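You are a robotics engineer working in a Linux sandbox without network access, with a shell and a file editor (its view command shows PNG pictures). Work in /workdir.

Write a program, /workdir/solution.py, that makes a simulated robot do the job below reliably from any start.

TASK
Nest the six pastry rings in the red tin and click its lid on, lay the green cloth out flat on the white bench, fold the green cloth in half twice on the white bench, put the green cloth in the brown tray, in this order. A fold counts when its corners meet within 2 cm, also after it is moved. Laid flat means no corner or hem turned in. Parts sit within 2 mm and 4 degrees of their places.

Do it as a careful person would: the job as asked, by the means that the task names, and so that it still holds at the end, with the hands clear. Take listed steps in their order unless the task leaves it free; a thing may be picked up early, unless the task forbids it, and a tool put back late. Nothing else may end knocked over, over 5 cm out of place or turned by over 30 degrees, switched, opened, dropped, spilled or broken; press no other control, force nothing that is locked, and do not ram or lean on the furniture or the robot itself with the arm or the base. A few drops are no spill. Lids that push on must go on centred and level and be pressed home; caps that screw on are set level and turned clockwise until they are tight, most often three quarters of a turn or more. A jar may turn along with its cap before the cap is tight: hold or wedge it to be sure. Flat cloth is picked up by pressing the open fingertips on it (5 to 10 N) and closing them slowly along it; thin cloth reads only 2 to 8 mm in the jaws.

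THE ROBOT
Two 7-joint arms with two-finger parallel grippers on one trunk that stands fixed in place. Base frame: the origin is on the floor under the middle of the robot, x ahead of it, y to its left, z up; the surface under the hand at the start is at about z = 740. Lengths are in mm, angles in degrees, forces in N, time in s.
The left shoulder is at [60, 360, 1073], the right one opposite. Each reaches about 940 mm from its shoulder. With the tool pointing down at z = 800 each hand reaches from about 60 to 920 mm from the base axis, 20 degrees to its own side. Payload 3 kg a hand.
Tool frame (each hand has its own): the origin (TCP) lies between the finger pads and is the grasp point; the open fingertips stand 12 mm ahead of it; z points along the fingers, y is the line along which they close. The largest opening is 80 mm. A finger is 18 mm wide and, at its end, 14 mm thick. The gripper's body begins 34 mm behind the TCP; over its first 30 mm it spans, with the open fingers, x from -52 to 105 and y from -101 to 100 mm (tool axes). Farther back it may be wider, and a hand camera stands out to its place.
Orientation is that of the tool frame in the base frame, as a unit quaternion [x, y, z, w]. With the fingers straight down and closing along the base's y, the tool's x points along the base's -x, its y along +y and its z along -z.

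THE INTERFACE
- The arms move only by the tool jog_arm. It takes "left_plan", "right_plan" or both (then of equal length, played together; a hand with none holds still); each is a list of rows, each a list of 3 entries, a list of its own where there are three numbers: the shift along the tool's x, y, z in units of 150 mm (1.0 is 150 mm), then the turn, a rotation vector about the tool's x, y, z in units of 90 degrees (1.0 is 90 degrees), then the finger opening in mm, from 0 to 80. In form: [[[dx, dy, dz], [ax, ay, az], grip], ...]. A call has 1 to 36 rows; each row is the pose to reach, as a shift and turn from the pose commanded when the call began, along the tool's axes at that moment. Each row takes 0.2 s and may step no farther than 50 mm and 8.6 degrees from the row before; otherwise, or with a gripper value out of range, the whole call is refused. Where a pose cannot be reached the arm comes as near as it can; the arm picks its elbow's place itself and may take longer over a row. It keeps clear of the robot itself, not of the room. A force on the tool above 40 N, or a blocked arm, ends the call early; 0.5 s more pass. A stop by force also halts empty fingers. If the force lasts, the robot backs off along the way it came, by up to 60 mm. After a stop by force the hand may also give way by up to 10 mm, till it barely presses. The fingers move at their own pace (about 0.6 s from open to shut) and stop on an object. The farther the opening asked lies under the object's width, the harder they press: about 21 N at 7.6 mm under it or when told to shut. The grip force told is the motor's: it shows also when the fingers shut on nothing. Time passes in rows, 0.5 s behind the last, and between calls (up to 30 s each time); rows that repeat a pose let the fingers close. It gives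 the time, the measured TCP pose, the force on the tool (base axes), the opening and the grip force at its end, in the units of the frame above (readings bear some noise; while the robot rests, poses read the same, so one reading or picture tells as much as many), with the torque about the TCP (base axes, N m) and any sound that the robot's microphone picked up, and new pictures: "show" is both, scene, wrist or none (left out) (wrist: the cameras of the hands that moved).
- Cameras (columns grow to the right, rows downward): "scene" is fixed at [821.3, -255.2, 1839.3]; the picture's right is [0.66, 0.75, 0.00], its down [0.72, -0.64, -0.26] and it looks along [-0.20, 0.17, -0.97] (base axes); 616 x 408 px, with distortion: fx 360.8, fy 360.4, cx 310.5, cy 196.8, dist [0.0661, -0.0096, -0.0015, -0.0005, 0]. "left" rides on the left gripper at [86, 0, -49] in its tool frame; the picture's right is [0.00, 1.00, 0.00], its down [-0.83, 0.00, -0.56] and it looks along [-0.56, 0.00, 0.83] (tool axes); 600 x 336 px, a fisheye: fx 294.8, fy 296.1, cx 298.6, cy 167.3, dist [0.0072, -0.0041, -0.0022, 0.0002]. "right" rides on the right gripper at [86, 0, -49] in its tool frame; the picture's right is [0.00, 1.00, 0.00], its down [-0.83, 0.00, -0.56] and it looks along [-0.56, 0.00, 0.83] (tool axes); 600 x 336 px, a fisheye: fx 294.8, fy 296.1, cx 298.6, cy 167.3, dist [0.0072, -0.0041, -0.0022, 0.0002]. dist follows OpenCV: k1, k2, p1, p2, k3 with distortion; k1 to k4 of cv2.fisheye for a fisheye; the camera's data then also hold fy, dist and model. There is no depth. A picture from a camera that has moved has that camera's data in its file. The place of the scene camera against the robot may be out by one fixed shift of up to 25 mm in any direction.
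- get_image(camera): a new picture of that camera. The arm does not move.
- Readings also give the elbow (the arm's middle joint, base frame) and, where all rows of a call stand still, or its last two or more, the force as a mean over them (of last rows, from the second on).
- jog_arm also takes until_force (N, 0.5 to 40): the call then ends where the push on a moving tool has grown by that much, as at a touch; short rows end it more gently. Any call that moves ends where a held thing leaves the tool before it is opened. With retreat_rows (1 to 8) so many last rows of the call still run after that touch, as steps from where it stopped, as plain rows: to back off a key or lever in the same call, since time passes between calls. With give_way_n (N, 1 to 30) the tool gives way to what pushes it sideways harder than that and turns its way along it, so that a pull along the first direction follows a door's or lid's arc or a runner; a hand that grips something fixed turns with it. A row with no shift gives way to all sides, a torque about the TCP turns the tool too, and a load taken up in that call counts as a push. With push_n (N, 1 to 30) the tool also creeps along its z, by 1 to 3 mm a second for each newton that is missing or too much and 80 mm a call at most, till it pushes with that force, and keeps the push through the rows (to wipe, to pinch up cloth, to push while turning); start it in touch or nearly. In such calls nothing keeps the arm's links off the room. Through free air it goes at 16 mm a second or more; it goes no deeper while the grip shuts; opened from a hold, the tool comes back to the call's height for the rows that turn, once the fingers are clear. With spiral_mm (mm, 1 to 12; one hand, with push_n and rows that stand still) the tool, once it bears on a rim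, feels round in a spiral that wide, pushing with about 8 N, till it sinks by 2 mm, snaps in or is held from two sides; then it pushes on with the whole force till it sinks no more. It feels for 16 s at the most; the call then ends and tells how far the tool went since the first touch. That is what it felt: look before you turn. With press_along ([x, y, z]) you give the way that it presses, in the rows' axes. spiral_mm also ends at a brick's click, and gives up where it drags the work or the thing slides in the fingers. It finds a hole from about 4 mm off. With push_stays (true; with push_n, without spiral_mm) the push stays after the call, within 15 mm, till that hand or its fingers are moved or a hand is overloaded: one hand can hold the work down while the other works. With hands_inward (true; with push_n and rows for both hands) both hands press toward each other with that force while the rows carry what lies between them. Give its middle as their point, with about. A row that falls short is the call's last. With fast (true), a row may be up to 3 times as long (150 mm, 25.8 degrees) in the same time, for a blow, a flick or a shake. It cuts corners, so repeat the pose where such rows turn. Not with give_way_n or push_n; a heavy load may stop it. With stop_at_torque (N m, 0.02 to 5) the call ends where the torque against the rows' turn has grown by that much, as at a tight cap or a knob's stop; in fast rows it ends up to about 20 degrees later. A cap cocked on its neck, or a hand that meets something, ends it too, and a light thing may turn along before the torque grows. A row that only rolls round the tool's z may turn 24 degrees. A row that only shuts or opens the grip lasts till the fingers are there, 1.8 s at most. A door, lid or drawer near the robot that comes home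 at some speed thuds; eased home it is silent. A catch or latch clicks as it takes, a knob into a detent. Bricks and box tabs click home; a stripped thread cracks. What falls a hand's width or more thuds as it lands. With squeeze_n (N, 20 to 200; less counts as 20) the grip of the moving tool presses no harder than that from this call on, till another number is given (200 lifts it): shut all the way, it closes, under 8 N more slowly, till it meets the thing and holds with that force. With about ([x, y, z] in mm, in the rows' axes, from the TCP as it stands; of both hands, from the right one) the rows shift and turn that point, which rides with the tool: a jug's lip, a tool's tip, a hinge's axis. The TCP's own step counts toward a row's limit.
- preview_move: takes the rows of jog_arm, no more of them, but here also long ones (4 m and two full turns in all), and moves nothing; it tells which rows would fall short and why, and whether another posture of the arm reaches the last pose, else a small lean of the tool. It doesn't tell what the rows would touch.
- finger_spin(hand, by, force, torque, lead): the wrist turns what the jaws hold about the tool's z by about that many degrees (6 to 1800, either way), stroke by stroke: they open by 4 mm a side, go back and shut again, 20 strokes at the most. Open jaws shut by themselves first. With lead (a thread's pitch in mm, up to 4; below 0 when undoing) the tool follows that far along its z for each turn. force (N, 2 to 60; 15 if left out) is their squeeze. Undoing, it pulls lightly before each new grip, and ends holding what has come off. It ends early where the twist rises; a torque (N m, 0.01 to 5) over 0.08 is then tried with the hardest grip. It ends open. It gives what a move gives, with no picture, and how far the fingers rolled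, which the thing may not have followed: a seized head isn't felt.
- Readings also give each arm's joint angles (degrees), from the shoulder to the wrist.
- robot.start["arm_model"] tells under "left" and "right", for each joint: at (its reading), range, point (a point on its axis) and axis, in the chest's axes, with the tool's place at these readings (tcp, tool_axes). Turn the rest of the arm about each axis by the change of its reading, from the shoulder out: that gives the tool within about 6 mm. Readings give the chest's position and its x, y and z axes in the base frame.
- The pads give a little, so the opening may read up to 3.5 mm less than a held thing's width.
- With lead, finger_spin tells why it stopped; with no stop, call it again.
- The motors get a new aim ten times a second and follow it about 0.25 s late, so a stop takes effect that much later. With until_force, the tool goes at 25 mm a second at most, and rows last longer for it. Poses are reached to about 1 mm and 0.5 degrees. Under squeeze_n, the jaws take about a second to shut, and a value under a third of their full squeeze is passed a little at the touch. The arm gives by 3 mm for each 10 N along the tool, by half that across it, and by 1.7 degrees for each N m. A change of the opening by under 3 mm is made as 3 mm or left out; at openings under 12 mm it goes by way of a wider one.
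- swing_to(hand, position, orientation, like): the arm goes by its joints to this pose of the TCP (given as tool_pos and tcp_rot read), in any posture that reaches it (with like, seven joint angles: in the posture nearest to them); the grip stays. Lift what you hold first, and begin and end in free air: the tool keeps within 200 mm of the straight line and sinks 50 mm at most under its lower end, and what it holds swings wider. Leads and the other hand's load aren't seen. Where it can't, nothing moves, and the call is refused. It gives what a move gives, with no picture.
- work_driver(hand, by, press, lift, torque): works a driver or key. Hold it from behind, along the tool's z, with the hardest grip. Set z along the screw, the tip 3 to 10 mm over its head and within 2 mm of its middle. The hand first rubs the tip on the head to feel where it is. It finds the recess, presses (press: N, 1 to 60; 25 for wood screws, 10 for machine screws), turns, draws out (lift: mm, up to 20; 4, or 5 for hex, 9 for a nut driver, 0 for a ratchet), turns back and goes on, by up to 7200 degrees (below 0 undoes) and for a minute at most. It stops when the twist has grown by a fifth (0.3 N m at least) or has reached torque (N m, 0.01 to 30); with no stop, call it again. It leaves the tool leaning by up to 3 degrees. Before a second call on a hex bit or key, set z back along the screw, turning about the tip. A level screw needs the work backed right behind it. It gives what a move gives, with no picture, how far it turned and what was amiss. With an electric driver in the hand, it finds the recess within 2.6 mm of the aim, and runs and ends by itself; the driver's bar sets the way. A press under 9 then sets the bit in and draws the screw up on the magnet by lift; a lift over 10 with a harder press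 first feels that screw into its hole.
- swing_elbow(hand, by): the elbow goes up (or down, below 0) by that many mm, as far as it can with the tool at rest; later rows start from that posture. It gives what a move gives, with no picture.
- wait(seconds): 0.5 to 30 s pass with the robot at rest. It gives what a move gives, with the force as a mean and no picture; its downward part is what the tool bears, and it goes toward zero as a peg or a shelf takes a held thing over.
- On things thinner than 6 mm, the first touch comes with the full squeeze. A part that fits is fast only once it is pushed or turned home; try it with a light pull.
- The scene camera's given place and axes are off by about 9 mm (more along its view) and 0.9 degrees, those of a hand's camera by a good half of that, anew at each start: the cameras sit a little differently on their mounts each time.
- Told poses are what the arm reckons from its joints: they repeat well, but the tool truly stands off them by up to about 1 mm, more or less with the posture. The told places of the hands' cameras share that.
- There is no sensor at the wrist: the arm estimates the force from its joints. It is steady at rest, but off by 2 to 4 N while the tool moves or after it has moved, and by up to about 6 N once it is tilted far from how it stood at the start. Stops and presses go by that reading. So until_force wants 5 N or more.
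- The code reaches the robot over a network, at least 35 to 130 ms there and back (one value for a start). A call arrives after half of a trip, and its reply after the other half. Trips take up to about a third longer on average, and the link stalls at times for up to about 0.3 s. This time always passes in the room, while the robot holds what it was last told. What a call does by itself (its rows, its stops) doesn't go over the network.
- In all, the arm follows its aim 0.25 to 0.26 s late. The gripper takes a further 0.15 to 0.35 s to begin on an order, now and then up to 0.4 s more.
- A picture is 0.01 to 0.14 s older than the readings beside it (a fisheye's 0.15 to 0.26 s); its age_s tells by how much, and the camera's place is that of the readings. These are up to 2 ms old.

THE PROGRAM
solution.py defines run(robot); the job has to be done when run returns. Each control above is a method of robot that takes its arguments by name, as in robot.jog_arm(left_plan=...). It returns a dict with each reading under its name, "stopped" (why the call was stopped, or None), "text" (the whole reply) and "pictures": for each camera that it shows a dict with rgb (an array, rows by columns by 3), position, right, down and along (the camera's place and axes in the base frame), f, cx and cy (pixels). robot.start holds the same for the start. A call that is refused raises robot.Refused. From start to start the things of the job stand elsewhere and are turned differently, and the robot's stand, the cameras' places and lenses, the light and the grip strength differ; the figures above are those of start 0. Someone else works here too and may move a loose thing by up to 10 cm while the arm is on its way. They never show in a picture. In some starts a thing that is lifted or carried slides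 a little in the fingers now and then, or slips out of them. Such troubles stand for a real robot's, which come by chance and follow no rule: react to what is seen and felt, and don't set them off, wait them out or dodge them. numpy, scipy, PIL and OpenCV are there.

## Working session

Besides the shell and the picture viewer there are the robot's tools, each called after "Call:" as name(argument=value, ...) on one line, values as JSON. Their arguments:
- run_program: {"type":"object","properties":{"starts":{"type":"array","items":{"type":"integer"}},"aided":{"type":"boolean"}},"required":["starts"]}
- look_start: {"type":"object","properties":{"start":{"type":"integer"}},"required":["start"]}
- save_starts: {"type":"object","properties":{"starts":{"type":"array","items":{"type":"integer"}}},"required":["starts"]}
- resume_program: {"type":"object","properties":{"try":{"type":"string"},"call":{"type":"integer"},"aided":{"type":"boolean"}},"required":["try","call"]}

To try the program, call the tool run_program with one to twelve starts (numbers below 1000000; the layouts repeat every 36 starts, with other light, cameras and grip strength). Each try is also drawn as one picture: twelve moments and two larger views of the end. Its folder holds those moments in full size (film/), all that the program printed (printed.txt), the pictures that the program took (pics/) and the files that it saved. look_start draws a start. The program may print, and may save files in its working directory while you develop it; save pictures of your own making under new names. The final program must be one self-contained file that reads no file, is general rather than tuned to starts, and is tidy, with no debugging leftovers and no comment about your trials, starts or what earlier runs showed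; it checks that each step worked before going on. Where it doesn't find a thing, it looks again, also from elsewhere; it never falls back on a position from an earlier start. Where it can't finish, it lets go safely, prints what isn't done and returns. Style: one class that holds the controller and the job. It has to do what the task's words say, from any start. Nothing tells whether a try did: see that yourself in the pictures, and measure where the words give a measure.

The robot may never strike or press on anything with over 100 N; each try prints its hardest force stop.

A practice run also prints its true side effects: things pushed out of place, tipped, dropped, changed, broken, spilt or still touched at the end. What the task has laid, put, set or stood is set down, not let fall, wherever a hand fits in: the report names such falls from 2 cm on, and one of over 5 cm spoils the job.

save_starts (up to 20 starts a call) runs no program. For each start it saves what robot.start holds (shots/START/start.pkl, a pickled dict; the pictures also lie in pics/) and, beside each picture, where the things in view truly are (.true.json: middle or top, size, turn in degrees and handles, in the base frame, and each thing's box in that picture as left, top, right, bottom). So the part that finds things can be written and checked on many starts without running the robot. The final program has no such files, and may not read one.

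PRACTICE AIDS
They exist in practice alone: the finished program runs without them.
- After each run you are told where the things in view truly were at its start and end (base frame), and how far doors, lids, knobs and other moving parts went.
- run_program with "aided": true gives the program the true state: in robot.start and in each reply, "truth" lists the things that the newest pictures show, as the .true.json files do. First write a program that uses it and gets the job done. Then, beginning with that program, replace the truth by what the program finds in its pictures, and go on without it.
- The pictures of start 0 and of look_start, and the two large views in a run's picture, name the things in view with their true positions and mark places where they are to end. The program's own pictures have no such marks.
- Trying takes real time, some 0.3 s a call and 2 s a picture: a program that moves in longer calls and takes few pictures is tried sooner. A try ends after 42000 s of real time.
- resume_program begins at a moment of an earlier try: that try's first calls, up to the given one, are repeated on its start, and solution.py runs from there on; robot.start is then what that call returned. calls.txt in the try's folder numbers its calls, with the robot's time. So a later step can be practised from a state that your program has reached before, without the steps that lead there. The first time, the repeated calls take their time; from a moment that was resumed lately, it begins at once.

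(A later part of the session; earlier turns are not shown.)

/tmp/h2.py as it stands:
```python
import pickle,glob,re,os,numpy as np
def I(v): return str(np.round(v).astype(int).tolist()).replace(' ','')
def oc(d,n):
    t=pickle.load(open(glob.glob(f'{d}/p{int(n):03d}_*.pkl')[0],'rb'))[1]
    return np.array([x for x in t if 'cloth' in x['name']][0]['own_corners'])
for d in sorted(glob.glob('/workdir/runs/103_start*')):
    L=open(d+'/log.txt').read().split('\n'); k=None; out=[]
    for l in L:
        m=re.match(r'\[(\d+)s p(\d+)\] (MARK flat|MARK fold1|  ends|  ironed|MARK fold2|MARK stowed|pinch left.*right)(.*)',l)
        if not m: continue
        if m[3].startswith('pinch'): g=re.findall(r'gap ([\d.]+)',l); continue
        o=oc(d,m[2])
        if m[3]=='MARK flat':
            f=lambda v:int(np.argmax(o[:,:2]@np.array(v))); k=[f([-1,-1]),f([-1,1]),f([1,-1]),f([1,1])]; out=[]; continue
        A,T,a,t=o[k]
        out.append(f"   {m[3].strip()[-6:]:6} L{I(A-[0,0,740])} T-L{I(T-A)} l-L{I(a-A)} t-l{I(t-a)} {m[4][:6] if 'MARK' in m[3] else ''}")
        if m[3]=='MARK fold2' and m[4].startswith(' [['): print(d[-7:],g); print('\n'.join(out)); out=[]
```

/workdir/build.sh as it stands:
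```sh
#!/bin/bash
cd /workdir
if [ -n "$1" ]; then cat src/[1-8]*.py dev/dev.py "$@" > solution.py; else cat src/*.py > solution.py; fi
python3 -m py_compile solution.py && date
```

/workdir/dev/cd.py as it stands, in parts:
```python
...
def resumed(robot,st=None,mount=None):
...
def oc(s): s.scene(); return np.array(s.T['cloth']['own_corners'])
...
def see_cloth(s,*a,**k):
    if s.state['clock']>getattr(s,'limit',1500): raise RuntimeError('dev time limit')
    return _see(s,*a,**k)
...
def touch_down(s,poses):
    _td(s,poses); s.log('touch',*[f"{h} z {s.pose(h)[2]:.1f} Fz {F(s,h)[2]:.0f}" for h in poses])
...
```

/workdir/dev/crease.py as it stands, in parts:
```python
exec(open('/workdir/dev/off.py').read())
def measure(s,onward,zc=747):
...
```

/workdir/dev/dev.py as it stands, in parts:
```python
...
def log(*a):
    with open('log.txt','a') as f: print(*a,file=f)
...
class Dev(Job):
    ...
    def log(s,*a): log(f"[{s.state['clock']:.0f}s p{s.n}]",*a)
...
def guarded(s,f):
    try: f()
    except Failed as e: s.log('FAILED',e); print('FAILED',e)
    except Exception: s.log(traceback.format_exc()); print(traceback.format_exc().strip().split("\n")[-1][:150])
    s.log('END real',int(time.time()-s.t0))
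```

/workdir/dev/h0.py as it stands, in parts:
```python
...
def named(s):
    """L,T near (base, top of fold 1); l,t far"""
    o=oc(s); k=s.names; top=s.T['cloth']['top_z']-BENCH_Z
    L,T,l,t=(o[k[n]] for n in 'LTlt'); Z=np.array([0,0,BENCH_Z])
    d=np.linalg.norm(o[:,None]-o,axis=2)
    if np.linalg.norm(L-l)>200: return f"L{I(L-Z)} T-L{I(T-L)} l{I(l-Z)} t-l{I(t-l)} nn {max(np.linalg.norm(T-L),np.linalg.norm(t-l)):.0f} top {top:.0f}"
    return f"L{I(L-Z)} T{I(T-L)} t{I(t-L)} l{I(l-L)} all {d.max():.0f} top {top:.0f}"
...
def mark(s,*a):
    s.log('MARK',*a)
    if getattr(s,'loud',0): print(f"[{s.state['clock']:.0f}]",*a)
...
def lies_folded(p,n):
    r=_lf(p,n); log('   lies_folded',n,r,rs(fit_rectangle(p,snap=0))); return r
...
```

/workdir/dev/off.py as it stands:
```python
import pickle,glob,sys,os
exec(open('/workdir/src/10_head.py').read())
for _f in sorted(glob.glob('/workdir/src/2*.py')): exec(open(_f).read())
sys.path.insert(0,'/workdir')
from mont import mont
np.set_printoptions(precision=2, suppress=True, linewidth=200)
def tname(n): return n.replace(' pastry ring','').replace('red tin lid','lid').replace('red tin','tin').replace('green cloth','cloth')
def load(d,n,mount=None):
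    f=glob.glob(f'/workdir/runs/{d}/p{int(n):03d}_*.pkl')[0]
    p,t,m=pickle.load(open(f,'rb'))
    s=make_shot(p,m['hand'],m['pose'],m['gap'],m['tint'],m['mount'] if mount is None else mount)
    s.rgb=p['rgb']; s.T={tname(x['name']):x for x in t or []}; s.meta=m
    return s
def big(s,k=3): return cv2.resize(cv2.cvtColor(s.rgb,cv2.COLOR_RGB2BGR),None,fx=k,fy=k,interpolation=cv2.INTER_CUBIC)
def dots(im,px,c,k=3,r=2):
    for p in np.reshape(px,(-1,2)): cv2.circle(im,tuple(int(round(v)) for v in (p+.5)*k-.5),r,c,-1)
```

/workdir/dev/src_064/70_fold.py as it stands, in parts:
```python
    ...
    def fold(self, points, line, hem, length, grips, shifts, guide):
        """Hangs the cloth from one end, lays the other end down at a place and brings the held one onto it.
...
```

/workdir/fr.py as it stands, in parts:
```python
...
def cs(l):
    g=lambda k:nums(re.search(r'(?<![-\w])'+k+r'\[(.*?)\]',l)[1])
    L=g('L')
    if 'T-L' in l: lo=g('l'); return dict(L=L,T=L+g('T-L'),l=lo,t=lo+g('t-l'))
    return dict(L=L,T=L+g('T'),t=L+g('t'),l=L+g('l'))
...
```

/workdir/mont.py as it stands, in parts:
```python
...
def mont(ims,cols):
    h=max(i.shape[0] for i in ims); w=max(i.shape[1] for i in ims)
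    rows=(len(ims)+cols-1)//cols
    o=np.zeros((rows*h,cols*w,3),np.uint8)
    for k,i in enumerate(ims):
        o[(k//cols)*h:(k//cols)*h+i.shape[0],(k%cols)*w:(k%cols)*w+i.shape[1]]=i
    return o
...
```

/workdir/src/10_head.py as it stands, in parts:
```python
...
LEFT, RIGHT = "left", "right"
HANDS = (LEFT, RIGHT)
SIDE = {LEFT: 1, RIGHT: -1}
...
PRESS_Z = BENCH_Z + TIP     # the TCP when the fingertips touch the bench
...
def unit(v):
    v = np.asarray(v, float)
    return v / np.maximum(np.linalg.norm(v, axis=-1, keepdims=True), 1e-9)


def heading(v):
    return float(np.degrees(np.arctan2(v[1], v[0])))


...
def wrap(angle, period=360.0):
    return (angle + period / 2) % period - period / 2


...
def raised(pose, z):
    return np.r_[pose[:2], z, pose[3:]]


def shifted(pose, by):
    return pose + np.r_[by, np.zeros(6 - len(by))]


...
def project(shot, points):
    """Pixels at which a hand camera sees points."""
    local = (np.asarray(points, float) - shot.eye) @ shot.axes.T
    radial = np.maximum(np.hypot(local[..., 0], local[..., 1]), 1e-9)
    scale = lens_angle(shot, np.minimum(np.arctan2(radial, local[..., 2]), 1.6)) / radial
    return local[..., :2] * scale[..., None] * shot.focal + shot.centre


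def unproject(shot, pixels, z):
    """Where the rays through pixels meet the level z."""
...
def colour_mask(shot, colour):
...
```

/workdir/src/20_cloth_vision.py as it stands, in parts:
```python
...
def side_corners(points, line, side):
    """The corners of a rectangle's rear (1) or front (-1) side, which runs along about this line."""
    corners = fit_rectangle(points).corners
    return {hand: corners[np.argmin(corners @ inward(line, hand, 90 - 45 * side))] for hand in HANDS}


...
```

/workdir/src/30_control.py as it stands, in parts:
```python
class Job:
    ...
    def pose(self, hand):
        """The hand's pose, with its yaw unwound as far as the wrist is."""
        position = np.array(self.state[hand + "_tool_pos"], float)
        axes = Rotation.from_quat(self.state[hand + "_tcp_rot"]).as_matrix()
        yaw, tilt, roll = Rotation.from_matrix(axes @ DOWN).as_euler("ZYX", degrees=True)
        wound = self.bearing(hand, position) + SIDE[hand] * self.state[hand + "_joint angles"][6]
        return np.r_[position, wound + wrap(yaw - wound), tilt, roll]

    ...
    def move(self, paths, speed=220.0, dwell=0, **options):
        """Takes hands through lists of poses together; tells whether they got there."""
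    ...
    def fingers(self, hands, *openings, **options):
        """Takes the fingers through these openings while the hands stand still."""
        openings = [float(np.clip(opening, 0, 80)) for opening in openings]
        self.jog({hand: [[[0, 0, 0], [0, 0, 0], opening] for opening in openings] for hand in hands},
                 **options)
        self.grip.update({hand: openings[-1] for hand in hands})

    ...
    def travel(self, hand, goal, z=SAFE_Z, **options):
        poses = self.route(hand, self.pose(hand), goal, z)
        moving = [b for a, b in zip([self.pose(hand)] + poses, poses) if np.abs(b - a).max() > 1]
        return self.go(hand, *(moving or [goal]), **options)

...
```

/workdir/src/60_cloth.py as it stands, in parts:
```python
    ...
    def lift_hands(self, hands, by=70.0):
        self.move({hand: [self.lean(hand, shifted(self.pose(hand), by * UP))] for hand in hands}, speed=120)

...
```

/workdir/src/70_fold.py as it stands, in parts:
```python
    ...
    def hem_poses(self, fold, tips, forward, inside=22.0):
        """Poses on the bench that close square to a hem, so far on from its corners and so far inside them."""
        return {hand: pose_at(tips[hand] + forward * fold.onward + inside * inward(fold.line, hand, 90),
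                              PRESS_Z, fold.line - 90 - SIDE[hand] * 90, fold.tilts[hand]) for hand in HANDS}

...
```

```bash
cd /workdir && grep -h -A1 "PROBES" runs/107_*/log.txt | grep -v "^--" | cut -c1-200; cat cv.py kv.py
```

```text
[1421s p120] PROBES [(np.float64(5.3),9),(np.float64(5.5),9),(np.float64(5.2),9),(np.float64(4.6),9),(np.float64(2.5),10)] [[7,0],[4,7],[0,15],[0,19]]
[1422s p121] MARK probed L[387,74,4] T[-4,-7,2] t[-5,-11,2] l[3,8,10] all 22 top 23
[1474s p132] PROBES [(np.float64(4.8),10),(np.float64(5.2),10),(np.float64(4.3),10),(np.float64(3.7),15),(np.float64(2.5),9)] [[10,0],[0,7],[0,23],[6,29]]
[1475s p133] MARK probed L[425,203,1] T[-11,-27,0] t[-16,-19,1] l[-10,-4,2] all 29 top 17
[819s p98] PROBES [(np.float64(5.3),9),(np.float64(5.0),10),(np.float64(4.7),9),(np.float64(4.9),9),(np.float64(3.1),9)] [[16,0],[2,0],[1,7],[0,16]]
[821s p99] MARK probed L[431,87,3] T[-17,-15,-2] t[-16,-5,3] l[-14,1,15] all 24 top 22
[1244s p144] PROBES [(np.float64(5.2),10),(np.float64(5.5),10),(np.float64(5.1),10),(np.float64(4.9),10),(np.float64(3.3),10)] [[13,2],[0,0],[1,14],[2,3]]
[1245s p145] MARK probed L[449,100,3] T[1,-13,3] t[3,-2,1] l[14,-1,15] all 21 top 20
[962s p110] PROBES [(np.float64(5.6),13),(np.float64(6.2),10),(np.float64(4.8),10),(np.float64(5.7),13),(np.float64(4.2),10)] [[0,2],[20,3],[0,0],[1,17]]
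[964s p111] MARK probed L[382,85,1] T[1,-14,4] t[-1,3,3] l[20,2,17] all 28 top 21
[1490s p160] PROBES [(np.float64(5.6),11),(np.float64(6.2),10),(np.float64(5.1),9),(np.float64(6.0),11),(np.float64(4.4),12)] [[4,2],[29,11],[6,0],[0,11]]
[1491s p161] MARK probed L[406,87,1] T[-4,-9,1] t[2,2,4] l[27,-11,15] all 34 top 16
[1115s p117] PROBES [(np.float64(6.1),9),(np.float64(5.4),8),(np.float64(3.7),10),(np.float64(5.0),10),(np.float64(3.3),10)] [[0,12],[4,30],[9,0],[39,9]]
[1116s p118] MARK probed L[465,98,6] T[-20,-22,4] t[-19,-8,7] l[30,-16,3] all 50 top 32
import sys,glob,cv2,pickle,re,numpy as np
from mont import mont
# cv.py cols RUN_startS:N,N : bright raw crops round the true corner stack, with true corners
exec(open('src/10_head.py').read())
ims=[]
for it in sys.argv[2:]:
    st,ns=it.split(':')
    for n in ns.split(','):
        pic,truth,x=pickle.load(open(glob.glob(f'runs/{st}/p{int(n):03d}_*.pkl')[0],'rb'))
        shot=make_shot(pic,x['hand'],x['pose'],x['gap'],x['tint'],x['mount'])
        o=np.array([t for t in truth if 'cloth' in t['name']][0]['own_corners'],float); px=project(shot,o); c=px.mean(axis=0); k=1.25; W,H=300,220
        M=np.array([[k,0,W/2-k*c[0]],[0,k,H/2-k*c[1]]]); im=cv2.warpAffine(np.ascontiguousarray(pic['rgb'][...,::-1]),M,(W,H),flags=cv2.INTER_CUBIC).astype(np.float32)
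        m=cv2.warpAffine(colour_mask(shot,'cloth'),M,(W,H))>.5
        im=(255*np.clip(im*0.55/np.median(im[m][:,1]),0,1)**0.9).astype(np.uint8)
        for i,q in enumerate(px): cv2.circle(im,tuple(int(v) for v in M@np.r_[q,1]),2,[(0,0,255),(0,255,255),(255,0,0),(255,0,255)][i],-1)
        cv2.putText(im,f"{st[-2:]}:{n}",(3,14),0,.5,(0,0,255),1); ims.append(im)
cv2.imwrite('view/a.png',mont(ims,int(sys.argv[1])))
import sys,glob,cv2,pickle,numpy as np
from mont import mont
# kv.py RUN cols S:N[/i],.. : rectified 110 mm crops round true corners (all in view, or corner i)
exec(open('src/10_head.py').read())
ims=[]
for it in sys.argv[3:]:
    st,ns=it.split(':')
    for n in ns.split(','):
        n,_,sel=n.partition('/')
        pic,truth,x=pickle.load(open(glob.glob(f'runs/{sys.argv[1]}_start{st}/p{int(n):03d}_*.pkl')[0],'rb'))
        if not x: print('scene',st,n); continue
        shot=make_shot(pic,x['hand'],x['pose'],x['gap'],x['tint'],x['mount'])
        o=np.array([t for t in truth if 'cloth' in t['name']][0]['own_corners'],float)
        for i in (range(4) if sel=='a' else [int(sel)] if sel else [int(np.argmin(np.linalg.norm(o[:,:2]-shot.pose[:2],axis=1)))]):
            m=o[i]; k=.6; r,cc=np.indices((190,190)); xy=np.dstack([m[0]-(r-95)*k,m[1]-(cc-95)*k,np.full(r.shape,743.)])
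            px=project(shot,xy).astype(np.float32); im=cv2.remap(np.ascontiguousarray(pic['rgb'][...,::-1]),px,None,cv2.INTER_CUBIC)
            k_=cv2.remap(colour_mask(shot,'cloth'),px,None,0)>.5; g=im.astype(np.float32); im=np.clip(g*150/np.median(g[k_][:,1] if k_.any() else g),0,255).astype(np.uint8)
            for q in unproject(shot,project(shot,o),743.): cv2.circle(im,(int(95-(q[1]-m[1])/k),int(95-(q[0]-m[0])/k)),2,(0,0,255),-1)
            cv2.putText(im,f"{st}:{n}/{i} z{m[2]-740:.0f}",(3,14),0,.45,(255,0,0),1); ims.append(im)
cv2.imwrite('view/a.png',mont(ims,int(sys.argv[2])))
```

```bash
cd /workdir && cat > gv.py <<'E'
import sys
exec(open('dev/off.py').read())
# gv.py cols RUN_startS:N,N : rectified crops round the corner stack nearest the hand + edge filter
ims=[]
for it in sys.argv[2:]:
    st,ns=it.split(':')
    for n in ns.split(','):
        s=load(st,n); o=np.array(s.T['cloth']['own_corners'],float)
        m=o[np.argmin(np.linalg.norm(o[:,:2]-s.eye[:2],axis=1))]; k=.5; r,cc=np.indices((170,170))
        m=o[np.linalg.norm(o-m,axis=1)<60].mean(axis=0); c=np.array(s.T['cloth']['centre']); m[:2]+=16*np.sign(c[:2]-m[:2])
        xy=np.dstack([m[0]-(r-85)*k,m[1]-(cc-85)*k,np.full(r.shape,748.)]); px=project(s,xy).astype(np.float32)
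        im=cv2.remap(np.ascontiguousarray(s.rgb[...,::-1]),px,None,cv2.INTER_CUBIC).astype(np.float32)
        mk=cv2.remap(colour_mask(s,'cloth'),px,None,0)>.5
        g=np.log(cv2.GaussianBlur(im.mean(axis=2),(0,0),1.0)+2); e=np.hypot(*np.gradient(g))/k
        im=np.clip(im*150/np.median(im[mk][:,1]),0,255).astype(np.uint8); e=np.dstack([np.clip(e*255/.06,0,255).astype(np.uint8)]*3)
        for q,z in zip(unproject(s,project(s,o),748.),o[:,2]): cv2.circle(e,(int(85-(q[1]-m[1])/k),int(85-(q[0]-m[0])/k)),2,(0,0,255),-1)
        cv2.putText(im,f"{st[-2:]}:{n}",(3,14),0,.45,(255,0,0),1); ims+=[im,e]
cv2.imwrite('view/a.png',mont(ims,int(sys.argv[1])))
E
python3 gv.py 8 107_start106:102,104 107_start76:117,119 107_start78:129,131 107_start90:95,97,141,143 107_start92:107,109,157,159 107_start95:114,116 103_start3:81 103_start38:93 103_start44:99 103_start52:88
```

```text
(no output)
```

View /workdir/view/a.png

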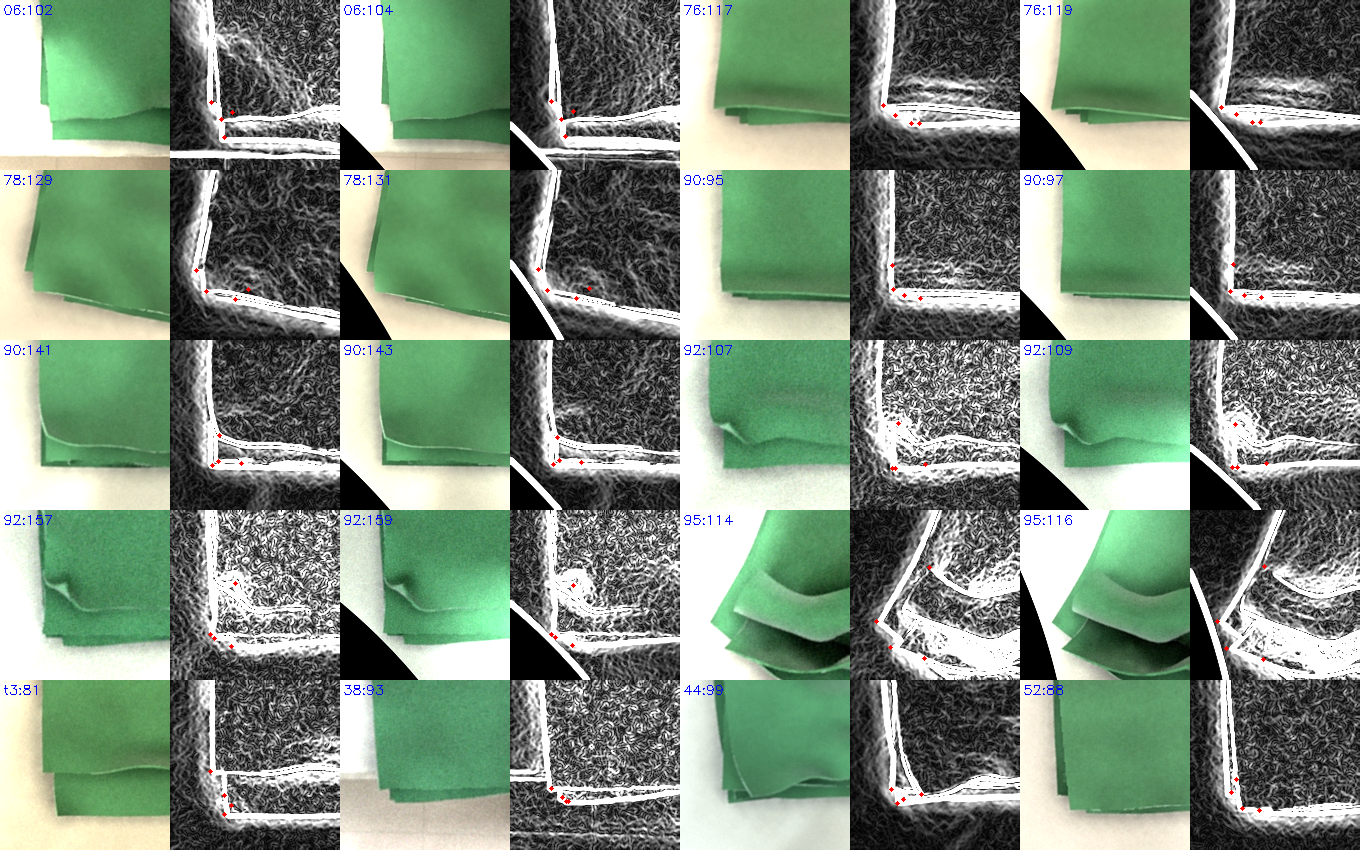

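```bash
cd /workdir && cat > /tmp/b.py <<'E'
import sys,re,glob,numpy as np
exec(open('fr.py').read().split("for n in '01'")[0])
for n in '01':
 for d in sorted(sum((glob.glob(f'runs/{r}*') for r in sys.argv[1:]),[])):
  for blk in open(d+'/log.txt').read().split('] plan ')[1:]:
    if blk[0]!=n: continue
    m=re.search(r'MARK fold.*|fold_over FAILED',blk)
    if not m or 'FAIL' in m[0]: continue
    blk=blk[:m.end()]; E=[cs(b) for b in re.findall(r'  (?:ends .* gaps|ironed) (.*)',blk)]
    ps=re.findall(r'corner p(\d+) (\w)',blk)
    print(d[5:8],d[-3:],n,'L',E[0]['L'],*[e['L']-E[0]['L'] for e in E[1:]],*(['| l',E[0]['l'][2],*[e['l']-E[0]['l'] for e in E[1:]]] if n=='0' else ['| l-L',*[e['l']-e['L'] for e in E[3:]],'t-L',*[e['t']-e['L'] for e in E[3:]]]),''.join(b+a for a,b in ps))
E
python3 /tmp/b.py 104 105 106 107
```

```text
104 t27 0 L [+416 +306  +6] [-12 -188  +0] [-12 -188  +0] [-13 -185  +0] [-10 -185  -2] [-12 -189  -3] | l 4.0 [-13 -192  +0] [-13 -192  +0] [-13 -192  +0] [-10 -199  -3] [ -8 -203  -3] l4r5l7r8l10r11l13r14
105 t27 0 L [+416 +306  +6] [-21 -205  +1] [-21 -205  +1] [-22 -203  +0] [-20 -200  -1] [-21 -200  -3] | l 4.0 [-23 -202  +0] [-23 -202  +0] [-23 -202  +0] [-20 -206  -3] [-16 -210  -3] l4r5l7r8l10r11l13r14
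106 t27 0 L [+416 +306  +6] [ -6 -211  +0] [ -6 -211  +0] [ -7 -211  +0] [ -8 -210  -2] [ -9 -211  -2] | l 4.0 [ -9 -210  +0] [ -9 -210  +0] [ -9 -210  +0] [ -7 -210  -1] [ -6 -211  -3] l4r5l7r8l10r11l13r14
107 106 0 L [+492 +236  +9] [ +1 -198  +0] [ +1 -198  +0] [ +0 -197  +0] [ -1 -197  +0] [ -2 -201  +1] | l 7.0 [ -3 -197  +1] [ -3 -197  +0] [ -3 -197  +0] [ -2 -195  -1] [ +0 -195  -2] l73r74l76r77l79r80l82r83
107 t76 0 L [+422 +261 +15] [-26 -189  -1] [-26 -189  -1] [-26 -189  -1] [-27 -185  -4] [-31 -186 -10] | l 7.0 [-28 -179  +1] [-28 -179  +1] [-28 -179  +1] [-27 -180  +0] [-23 -182  -1] l88r89l91r92l94r95l97r98
107 t78 0 L [+423 +266  +2] [-10 -75  -1] [-10 -74  -1] [ -8 -64  -1] [ -5 -53  +0] [ -5 -57  +0] | l 11.0 [-15 -81  +1] [-15 -81  +1] [-15 -81  +1] [-11 -85  +1] [-10 -86  +1] l100r101l103r104l106r107l109r110
107 t79 0 L [+432 +245 +10] [ -2 -148  +1] [ -2 -148  +1] [ -3 -146  +1] [ -2 -145  +0] [ -4 -146  -3] | l 1.0 [ -8 -160  +1] [ -8 -160  +1] [ -8 -160  +1] [ -5 -162  +0] [ -2 -162  +0] l74r75l77r78l80r81l83r84
107 t90 0 L [+448 +257  +7] [-20 -171  +1] [-20 -171  +0] [-20 -170  +0] [-22 -166  +0] [-23 -168  -1] | l 1.0 [-21 -152  +1] [-21 -152  +1] [-21 -152  +1] [-15 -151  +0] [-14 -152  +0] l66r67l69r70l72r73l75r76
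107 t90 0 L [+438 +251  +6] [ +8 -146  +0] [ +8 -146  +0] [ +8 -145  +0] [ +6 -146  +0] [ +5 -149  +0] | l 1.0 [ +5 -155  +0] [ +5 -155  +0] [ +5 -155  +0] [ +7 -152  +0] [ +9 -150  +0] l112r113l115r116l118r119l121r122
107 t92 0 L [+417 +249  +1] [ -4 -158  +0] [ -4 -158  +0] [ -4 -157  +0] [ -3 -157  +0] [ -4 -158  +0] | l 1.0 [ -7 -157  +0] [ -7 -157  +0] [ -7 -157  +0] [ -3 -160  +0] [ +0 -162  +0] l78r79l81r82l84r85l87r88
107 t92 0 L [+379 +229  +1] [+19 -143  +0] [+19 -143  +0] [+19 -143  +0] [+21 -140  +0] [+16 -144  +0] | l 1.0 [+17 -153  +0] [+17 -153  +0] [+17 -153  +0] [+19 -153  +0] [+19 -156  +0] l128r129l131r132l134r135l137r138
107 t95 0 L [+439 +253  +8] [+17 -177  +0] [+17 -177  +0] [+17 -177  +0] [+16 -180  +0] [+14 -182  -2] | l 19.0 [+16 -189  +0] [+16 -189  +0] [+16 -188  +0] [+18 -182  -2] [+24 -181  -9] l85r86l88r89l91r92l94r95
104 t27 1 L [+404 +117  +3] [ +7 -11  +0] [+11 -12  +1] [+16 -15  -1] [+22 -17  -1] | l-L [+169 -88 +20] [+169 -82 +19] t-L [+67  -5 +18] [ -3  +9  +9] l20r21l23l25
105 t27 1 L [+395 +106  +3] [ +6  -5  +0] [+10  -3  +0] [+14  -2  +0] [+16  -1  -1] | l-L [+176 -110  +3] [+166 -131 +11] t-L [+23 -23 +36] [-17 -14  +3] l20r21l23l25
106 t27 1 L [+407 +95  +4] [ -1  -4  +0] [ -1  -4  +0] [ -1  -5  -1] [ +2  -6  -1] | l-L [+21  +2 +18] [+17  +5 +12] t-L [+17  +7  -1] [+16  +7  -1] l20r21l23l25
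107 106 1 L [+490 +35 +10] [ -3  -2  +0] [ -5  -3  +1] [ -6  +5  -1] [ -4  +8  -5] | l-L [+49  -7 +19] [ -9  -5  +2] t-L [+33  -9 +23] [-18  -7  -2] l90r91l93l95
107 t76 1 L [+391 +75  +5] [ -5  -3  +0] [ -5  -2  +1] [ -5  -1  -1] [ -4  +0  -1] | l-L [+58  -3 +12] [ +4  +7 +12] t-L [+23 -14 +23] [ -4 -12  +2] l105r106l108l110
107 t78 1 L [+418 +209  +2] [ -1  -5  -1] [ +0  -4  -1] [ +4  -6  +0] [ +6  -6  -1] | l-L [+28 -25 +38] [-11  -5  +4] t-L [-15 -20  +1] [-15 -20  +1] l117r118l120l122
107 t79 1 L [+428 +99  +7] [ +2  -4  +1] [ +2  +1  +1] [ -8 +24  +1] [-15 -68 -690] | l-L [+40 -36 +38] [-68 +31 -37] t-L [+15 -29 +36] [ -8 +108 -56] l91r92l94l96
107 t90 1 L [+425 +89  +6] [ +3  -2  +0] [ +3  -2  +0] [ +3  -1  -3] [ +6  -2  -3] | l-L [ +0  -4 +23] [-14  +1 +16] t-L [-16  -6  +3] [-16  -6  +3] l83r84l86l88
107 t90 1 L [+443 +102  +6] [ +5  -2  +0] [ +5  -1  +0] [ +6  +1  -2] [ +6  -2  -3] | l-L [+64  -6  +7] [+13  -2 +16] t-L [ +2  -7  +0] [ +2  -3  +1] l129r130l132l134
107 t92 1 L [+413 +91  +1] [ -1  +0  +0] [ -5  +0  +0] [ -9  +0  +0] [-30  -5  +0] | l-L [+50 -12  +7] [+27 -26 +55] t-L [ +2  +2  +5] [ -1  +2  +7] l95r96l98l100
107 t92 1 L [+395 +85  +1] [ +5  -1  +0] [ +5  -1  +0] [ +8  +2  +0] [+11  +2  +0] | l-L [+32 -10 +20] [+25  -9 +19] t-L [ +3  +2  +9] [ +2  +2  +5] l145r146l148l150
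107 t95 1 L [+453 +71  +6] [ +8  -7  +0] [ +9  -5  +0] [+26 +19  +0] [+11 +26  +1] | l-L [+14 -30 +43] [+12 -29 +32] t-L [ +1 -18 +30] [-14  -7 +12] l102r103l105l107
```

```bash
cd /workdir; cat dev/crease.py | cut -c1-200 | head -12; cat dev/h2.py; cat dev/y0.py | cut -c1-220
```

```text
exec(open('/workdir/dev/off.py').read())
def measure(s,onward,zc=747):
    lat=direction(s.pose[3]); out=[]
    for z,sg in ((743,1),(zc,-1)):
        pts=border(colour_map([s],'cloth',z)[0]); r=np.c_[(pts-s.pose[:2])@onward,(pts-s.pose[:2])@lat]
        k=(sg*r[:,0]>45)&(r[:,1]>-5)&(r[:,1]<35); out.append(np.median(r[k,0]) if k.any() else np.nan)
    return out
if __name__=='__main__':
  for d,ns,res in (('103_start3',(68,70),'l17 t-5 T5'),('103_start38',(80,82),'l4 t1 T0'),('103_start44',(86,88),'l6 t7 T2'),('103_start52',(76,78),'l-8 t-9 T7'),('103_start68',(82,84),'l-16 t-14 T3')
    o=[]
    for n in ns:
        s=load(d,n); on=direction(s.pose[3]-90); a,c=measure(s,on); tr=np.sort((np.array(s.T['cloth']['own_corners'])[:,:2]-s.pose[:2])@on)[-1]; o.append(f"hem {a:.0f} (true {tr:.0f}) crease {c:.0f} b
def run(robot):
    s=Dev(robot)
    def body():
        s.near_edge=472
        def mp(*a,**k):
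            r=s.move_pair(*a,**k); print(r,s.pose(LEFT),s.pose(RIGHT),J(s))
        for far in (52,0):
            hem=Pair(590+far,155-1.2*far,0.,0.,293); hang,half=448,245
            p=s.pair_poses(Pair(hem.x+20,230,860,0,293,45,45))
            s.travel(LEFT,s.lean(LEFT,shifted(p[LEFT],[50,0])),z=900); s.travel(RIGHT,s.lean(RIGHT,p[RIGHT]),z=900)
            mp(Pair(hem.x+20,215,850,0,293,45,45))
            mp(ahead(hem,-75,BENCH_Z+hang+45),speed=170)
            mp(ahead(hem,-75,BENCH_Z+hang+23),ahead(hem,90,BENCH_Z+hang-44),speed=120)
            mp(ahead(hem,half+20,BENCH_Z+hang-half+30),speed=120)
            mp(ahead(hem,half-35,BENCH_Z+hang-half+30),ahead(hem._replace(left_toe=45,right_toe=45),0,850),speed=120)
            s.park(LEFT); print(s.pose(LEFT),s.pose(RIGHT)); s.park(RIGHT)
    guarded(s,body)
def at_point(xyz,yaw,tilt,local=(0,0,8.)):
    p=pose_at(xyz,xyz[2],yaw,tilt); p[:3]-=tool_axes(p)@np.array(local); return p
def corners4(s):
    o=oc(s); k=lambda d:int(np.argmax(o[:,:2]@np.array(d)))
    return o,dict(FL=k([1,1]),FR=k([1,-1]),NL=k([-1,1]),NR=k([-1,-1]))
def say(s,*a): s.log(*a); print(*a)
def dv(s,pairs):
    o=oc(s); return ' '.join(str(np.round(o[a]-o[b]).astype(int).tolist()).replace(' ','')+f"z{o[b][2]:.0f}" for a,b in pairs)
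def peek(s,hand,tip,yaw,d=95,z=815,tilt=0):
    s.grip[hand]=80.; m=s.bearing(hand,tip)-SIDE[hand]*45; yaw=m+wrap(yaw-m)
    p=pose_at(tip,z,yaw,tilt); p[:2]-=(tool_axes(p)@CAMERA)[:2]+d*direction(yaw)
    return s.look_from(hand,p,z=z+15).n
def plough(s,tips,ways,h,start=80,end=-15,opening=8.,speed=50):
    def P(hand,d,z): 
        m=s.bearing(hand,tips[hand])-SIDE[hand]*45
        return pose_at(tips[hand]+d*ways[hand],z,m+wrap(heading(ways[hand])-m))
    for hand in tips: s.grip[hand]=opening; s.travel(hand,P(hand,start,820),z=830)
    s.move({x:[P(x,start,PRESS_Z+h)] for x in tips},speed=100,dwell=1)
    s.move({x:[P(x,end,PRESS_Z+h)] for x in tips},speed=speed,dwell=1)
    s.lift_hands(list(tips))
def stand_up(s,hand,tip,d,pre,fin,h,depth=34.,opening=46.,carry=0.):
    m=s.bearing(hand,tip)-SIDE[hand]*45; yaw=m+wrap(heading(d)-m); g=tip+depth*d
    p0=at_point(np.r_[g-(9*d if pre else 0)*.5,BENCH_Z],yaw,pre,(9 if pre else 0,0,12))
    s.grip[hand]=opening; s.travel(hand,raised(p0,830),z=840); s.pinch({hand:p0})
    here=s.pose(hand); A=tool_axes(here); e=here[:3]+A@[9,0,12]; e[2]=BENCH_Z+3
    path=[at_point(e,yaw,0,(9,0,12))]; e=e+np.r_[18*d,0]
    path+=[at_point(e+np.r_[carry*d,h]*k*k,yaw,fin*k,(-9,0,12)) for k in (.33,.66,1)]
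    ok=s.go(hand,*path,speed=60,dwell=1); g=s.gap(hand); o=oc(s); held=o[np.argmin(np.linalg.norm(o[:,:2]-tip,axis=1))]
    s.fingers([hand],16,30,30); here=s.pose(hand)
    s.go(hand,shifted(here,-45*tool_axes(here)[:,2]),pose_at(here[:2]+45*d,850,yaw),speed=100)
    o=oc(s); now=o[np.argmin(np.linalg.norm(o[:,:2]-tip,axis=1))]
    f=lambda q:[round((q[:2]-tip)@d),round((q[:2]-tip)@across(d)),round(q[2]-BENCH_Z)]
    say(s,hand,ok,g,'held',f(held),'now',f(now))
```

```bash
cd /workdir && grep -n "MARK\|plan \|lies_folded" runs/106_start27/log.txt | cut -c1-200; head -3 runs/106_start27/calls.txt; grep -n "" runs/106_start27/calls.txt | sed -n '425,450p' | tr '\n' ';'; tail -2 runs/106_start27/calls.txt
```

```text
4:[705s p3] plan 0 ({'left': -8, 'right': 8}, 179)
25:[785s p18] MARK fold1 L[407,95,4] T-L[2,-11,0] l[763,90,1] t-l[-9,-2,7] nn 12 top 16
29:   lies_folded 1 True mid [583.  -32.6] ax -2 L [360.1 357.9] B [247.1 246.1] rough 3 blunt 5
30:[796s p19] plan 1 ({'left': -8, 'right': -8}, 89)
48:[879s p38] MARK fold2 L[409,89,3] T[-5,-13,0] t[16,7,-1] l[17,5,12] all 31 top 25
52:   lies_folded 2 True mid [495.  -32.1] ax 88 L [251.1 252.5] B [184.  177.7] rough 6 blunt 10
1 0.1 s get_image
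2 2.9 s jog_arm
3 4.9 s jog_arm
425:425 771.0 s jog_arm;426:426 773.0 s jog_arm;427:427 784.0 s jog_arm;428:428 785.1 s jog_arm;429:429 785.3 s get_image;430:430 785.4 s get_image;431:431 787.8 s jog_arm;432:432 789.7 s jog_arm;433:433 796.1 s jog_arm;434:434 796.2 s get_image;435:435 800.1 s jog_arm;436:436 803.9 s jog_arm;437:437 806.1 s jog_arm;438:438 806.2 s get_image;439:439 806.4 s get_image;440:440 806.8 s get_image;441:441 808.2 s jog_arm;442:442 809.7 s jog_arm;443:443 811.6 s jog_arm;444:444 817.1 s jog_arm;445:445 821.1 s jog_arm;446:446 821.2 s get_image;447:447 821.4 s get_image;448:448 823.3 s jog_arm;449:449 823.4 s get_image;450:450 823.6 s get_image;485 886.7 s jog_arm
486 886.8 s get_image
```

```bash
cd /workdir && cat > dev/m0.py <<'E'
def press(s,poses,slide=None,f=10):
    s.grip.update(dict.fromkeys(poses,0.))
    for h in sorted(poses,key=lambda h:SIDE[h]*s.pose(h)[1]): s.travel(h,raised(poses[h],PRESS_Z+48),z=PRESS_Z+48)
    if slide is None: s.touch_down(poses)
    else:
        s.move({h:[raised(p,PRESS_Z+15)] for h,p in poses.items()},speed=80,dwell=1)
        s.move({h:[shifted(raised(p,PRESS_Z+z),k*slide[h]) for z,k in ((11,.2),(7,.6),(4,1),(-4,1))] for h,p in poses.items()},speed=10,until_force=6)
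    s.fingers(list(poses),*[0]*7,push_n=f)
    z=[round(s.pose(h)[2]-PRESS_Z,1) for h in poses]; n=named(s); s.lift_hands(list(poses),45); mark(s,'pressed',*z,n,'\n    ->',named(s))
def crease_poses(s,p,n,forward=8,inside=30):
    line,way=(90.,-1) if n else (180.,1)
    a,b=side_corners(p,line,way),side_corners(p,line,-way); on=unit(sum(b[h]-a[h] for h in HANDS)); line+=wrap(heading(way*on)+90-line)
    f=SimpleNamespace(line=line,onward=on,tilts={LEFT:-8,RIGHT:0 if n==0 else -8})
    return s.hem_poses(f,a,forward,inside),on
E
cat > dev/m1.py <<'E'
def run(robot):
    s=resumed(robot,27); s.loud=1; s.limit=9999
    def f():
        o=oc(s); near=np.argsort(o[:,0])[:2]; far=np.argsort(o[:,0])[2:]
        s.names=dict(zip('TLtl',[*near[np.argsort(o[near,1])],*far[np.argsort(o[far,1])]])); print(s.names); mark(s,named(s))
        p=s.see_cloth(); poses,on=crease_poses(s,p,0)
        press(s,poses)
        o=oc(s); k=s.names; e={LEFT:(o[k['L']]-o[k['T']])[:2]@on*on,RIGHT:(o[k['l']]-o[k['t']])[:2]@on*on}
        press(s,poses,e)
        p=s.see_cloth(); lies_folded(p,1)
    guarded(s,f)
E
./build.sh dev/cd.py dev/h0.py dev/m0.py dev/m1.py
```

```text
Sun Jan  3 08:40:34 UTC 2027
```

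Call:
resume_program(try="106_start27", call=434, aided=true)

```text
start 27: the program ran to its end; ended at 838 s after 27 calls; force stops 4, the hardest at 48 N; side effects: none; picture: runs/108_start27/film.png
truly, at the start (base frame, mm): red tin middle [520.0, 266.0, 750.0], turned -20.0 degrees; purple pastry ring middle [623.0, 287.0, 755.0], turned 5.0 degrees; green pastry ring middle [376.0, 263.0, 755.0], turned -68.0 degrees; yellow pastry ring middle [446.0, 399.0, 755.0], turned -130.0 degrees; orange pastry ring middle [666.0, 416.0, 755.0], turned 42.0 degrees; pink pastry ring middle [537.0, 479.0, 755.0], turned 57.0 degrees; teal pastry ring middle [602.0, 146.0, 755.0], turned 48.0 degrees; red tin lid middle [747.0, 204.0, 764.0], turned -171.0 degrees; green cloth middle [585.0, -75.0, 760.0], its own corners [[497.0, 20.0, 741.0], [618.0, -23.0, 741.0], [642.0, -65.0, 760.0], [501.0, -171.0, 742.0]], 22% lying open; white bench top [660.0, -10.0, 740.0], turned -90.0 degrees; shift tray top [520.0, -410.0, 744.0], turned -90.0 degrees; brown tray middle [520.0, -410.0, 755.0], turned -90.0 degrees
truly, at the end (base frame, mm): red tin middle [523.0, 465.0, 750.0], turned -26.0 degrees; purple pastry ring middle [523.0, 466.0, 759.0], turned -6.0 degrees; green pastry ring middle [523.0, 465.0, 759.0], turned -68.0 degrees; yellow pastry ring middle [523.0, 465.0, 759.0], turned -153.0 degrees; orange pastry ring middle [523.0, 466.0, 759.0], turned 19.0 degrees; pink pastry ring middle [523.0, 466.0, 759.0], turned 17.0 degrees; teal pastry ring middle [523.0, 465.0, 759.0], turned 64.0 degrees; red tin lid middle [523.0, 465.0, 774.0], turned -176.0 degrees; green cloth middle [584.0, -31.0, 742.0], its own corners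 [[754.0, 88.0, 748.0], [408.0, 82.0, 744.0], [406.0, 93.0, 744.0], [763.0, 90.0, 741.0]], 51% lying open; white bench top [660.0, -10.0, 740.0], turned -90.0 degrees; shift tray top [520.0, -410.0, 744.0], turned -90.0 degrees
{'T': np.int64(1), 'L': np.int64(2), 't': np.int64(0), 'l': np.int64(3)}
[796] L[407,95,4] T-L[2,-11,0] l[763,90,1] t-l[-9,-2,7] nn 12 top 16
[816] pressed 4.4 2.4 L[406,93,4] T-L[2,-11,0] l[763,90,1] t-l[-9,-2,7] nn 12 top 16 
    -> L[406,93,4] T-L[2,-11,0] l[763,90,1] t-l[-9,-2,7] nn 12 top 16
[825] pressed 4.4 2.8 L[406,93,4] T-L[2,-11,0] l[763,90,1] t-l[-9,-2,7] nn 12 top 16 
    -> L[406,93,4] T-L[2,-11,0] l[763,90,1] t-l[-9,-2,7] nn 12 top 16
```

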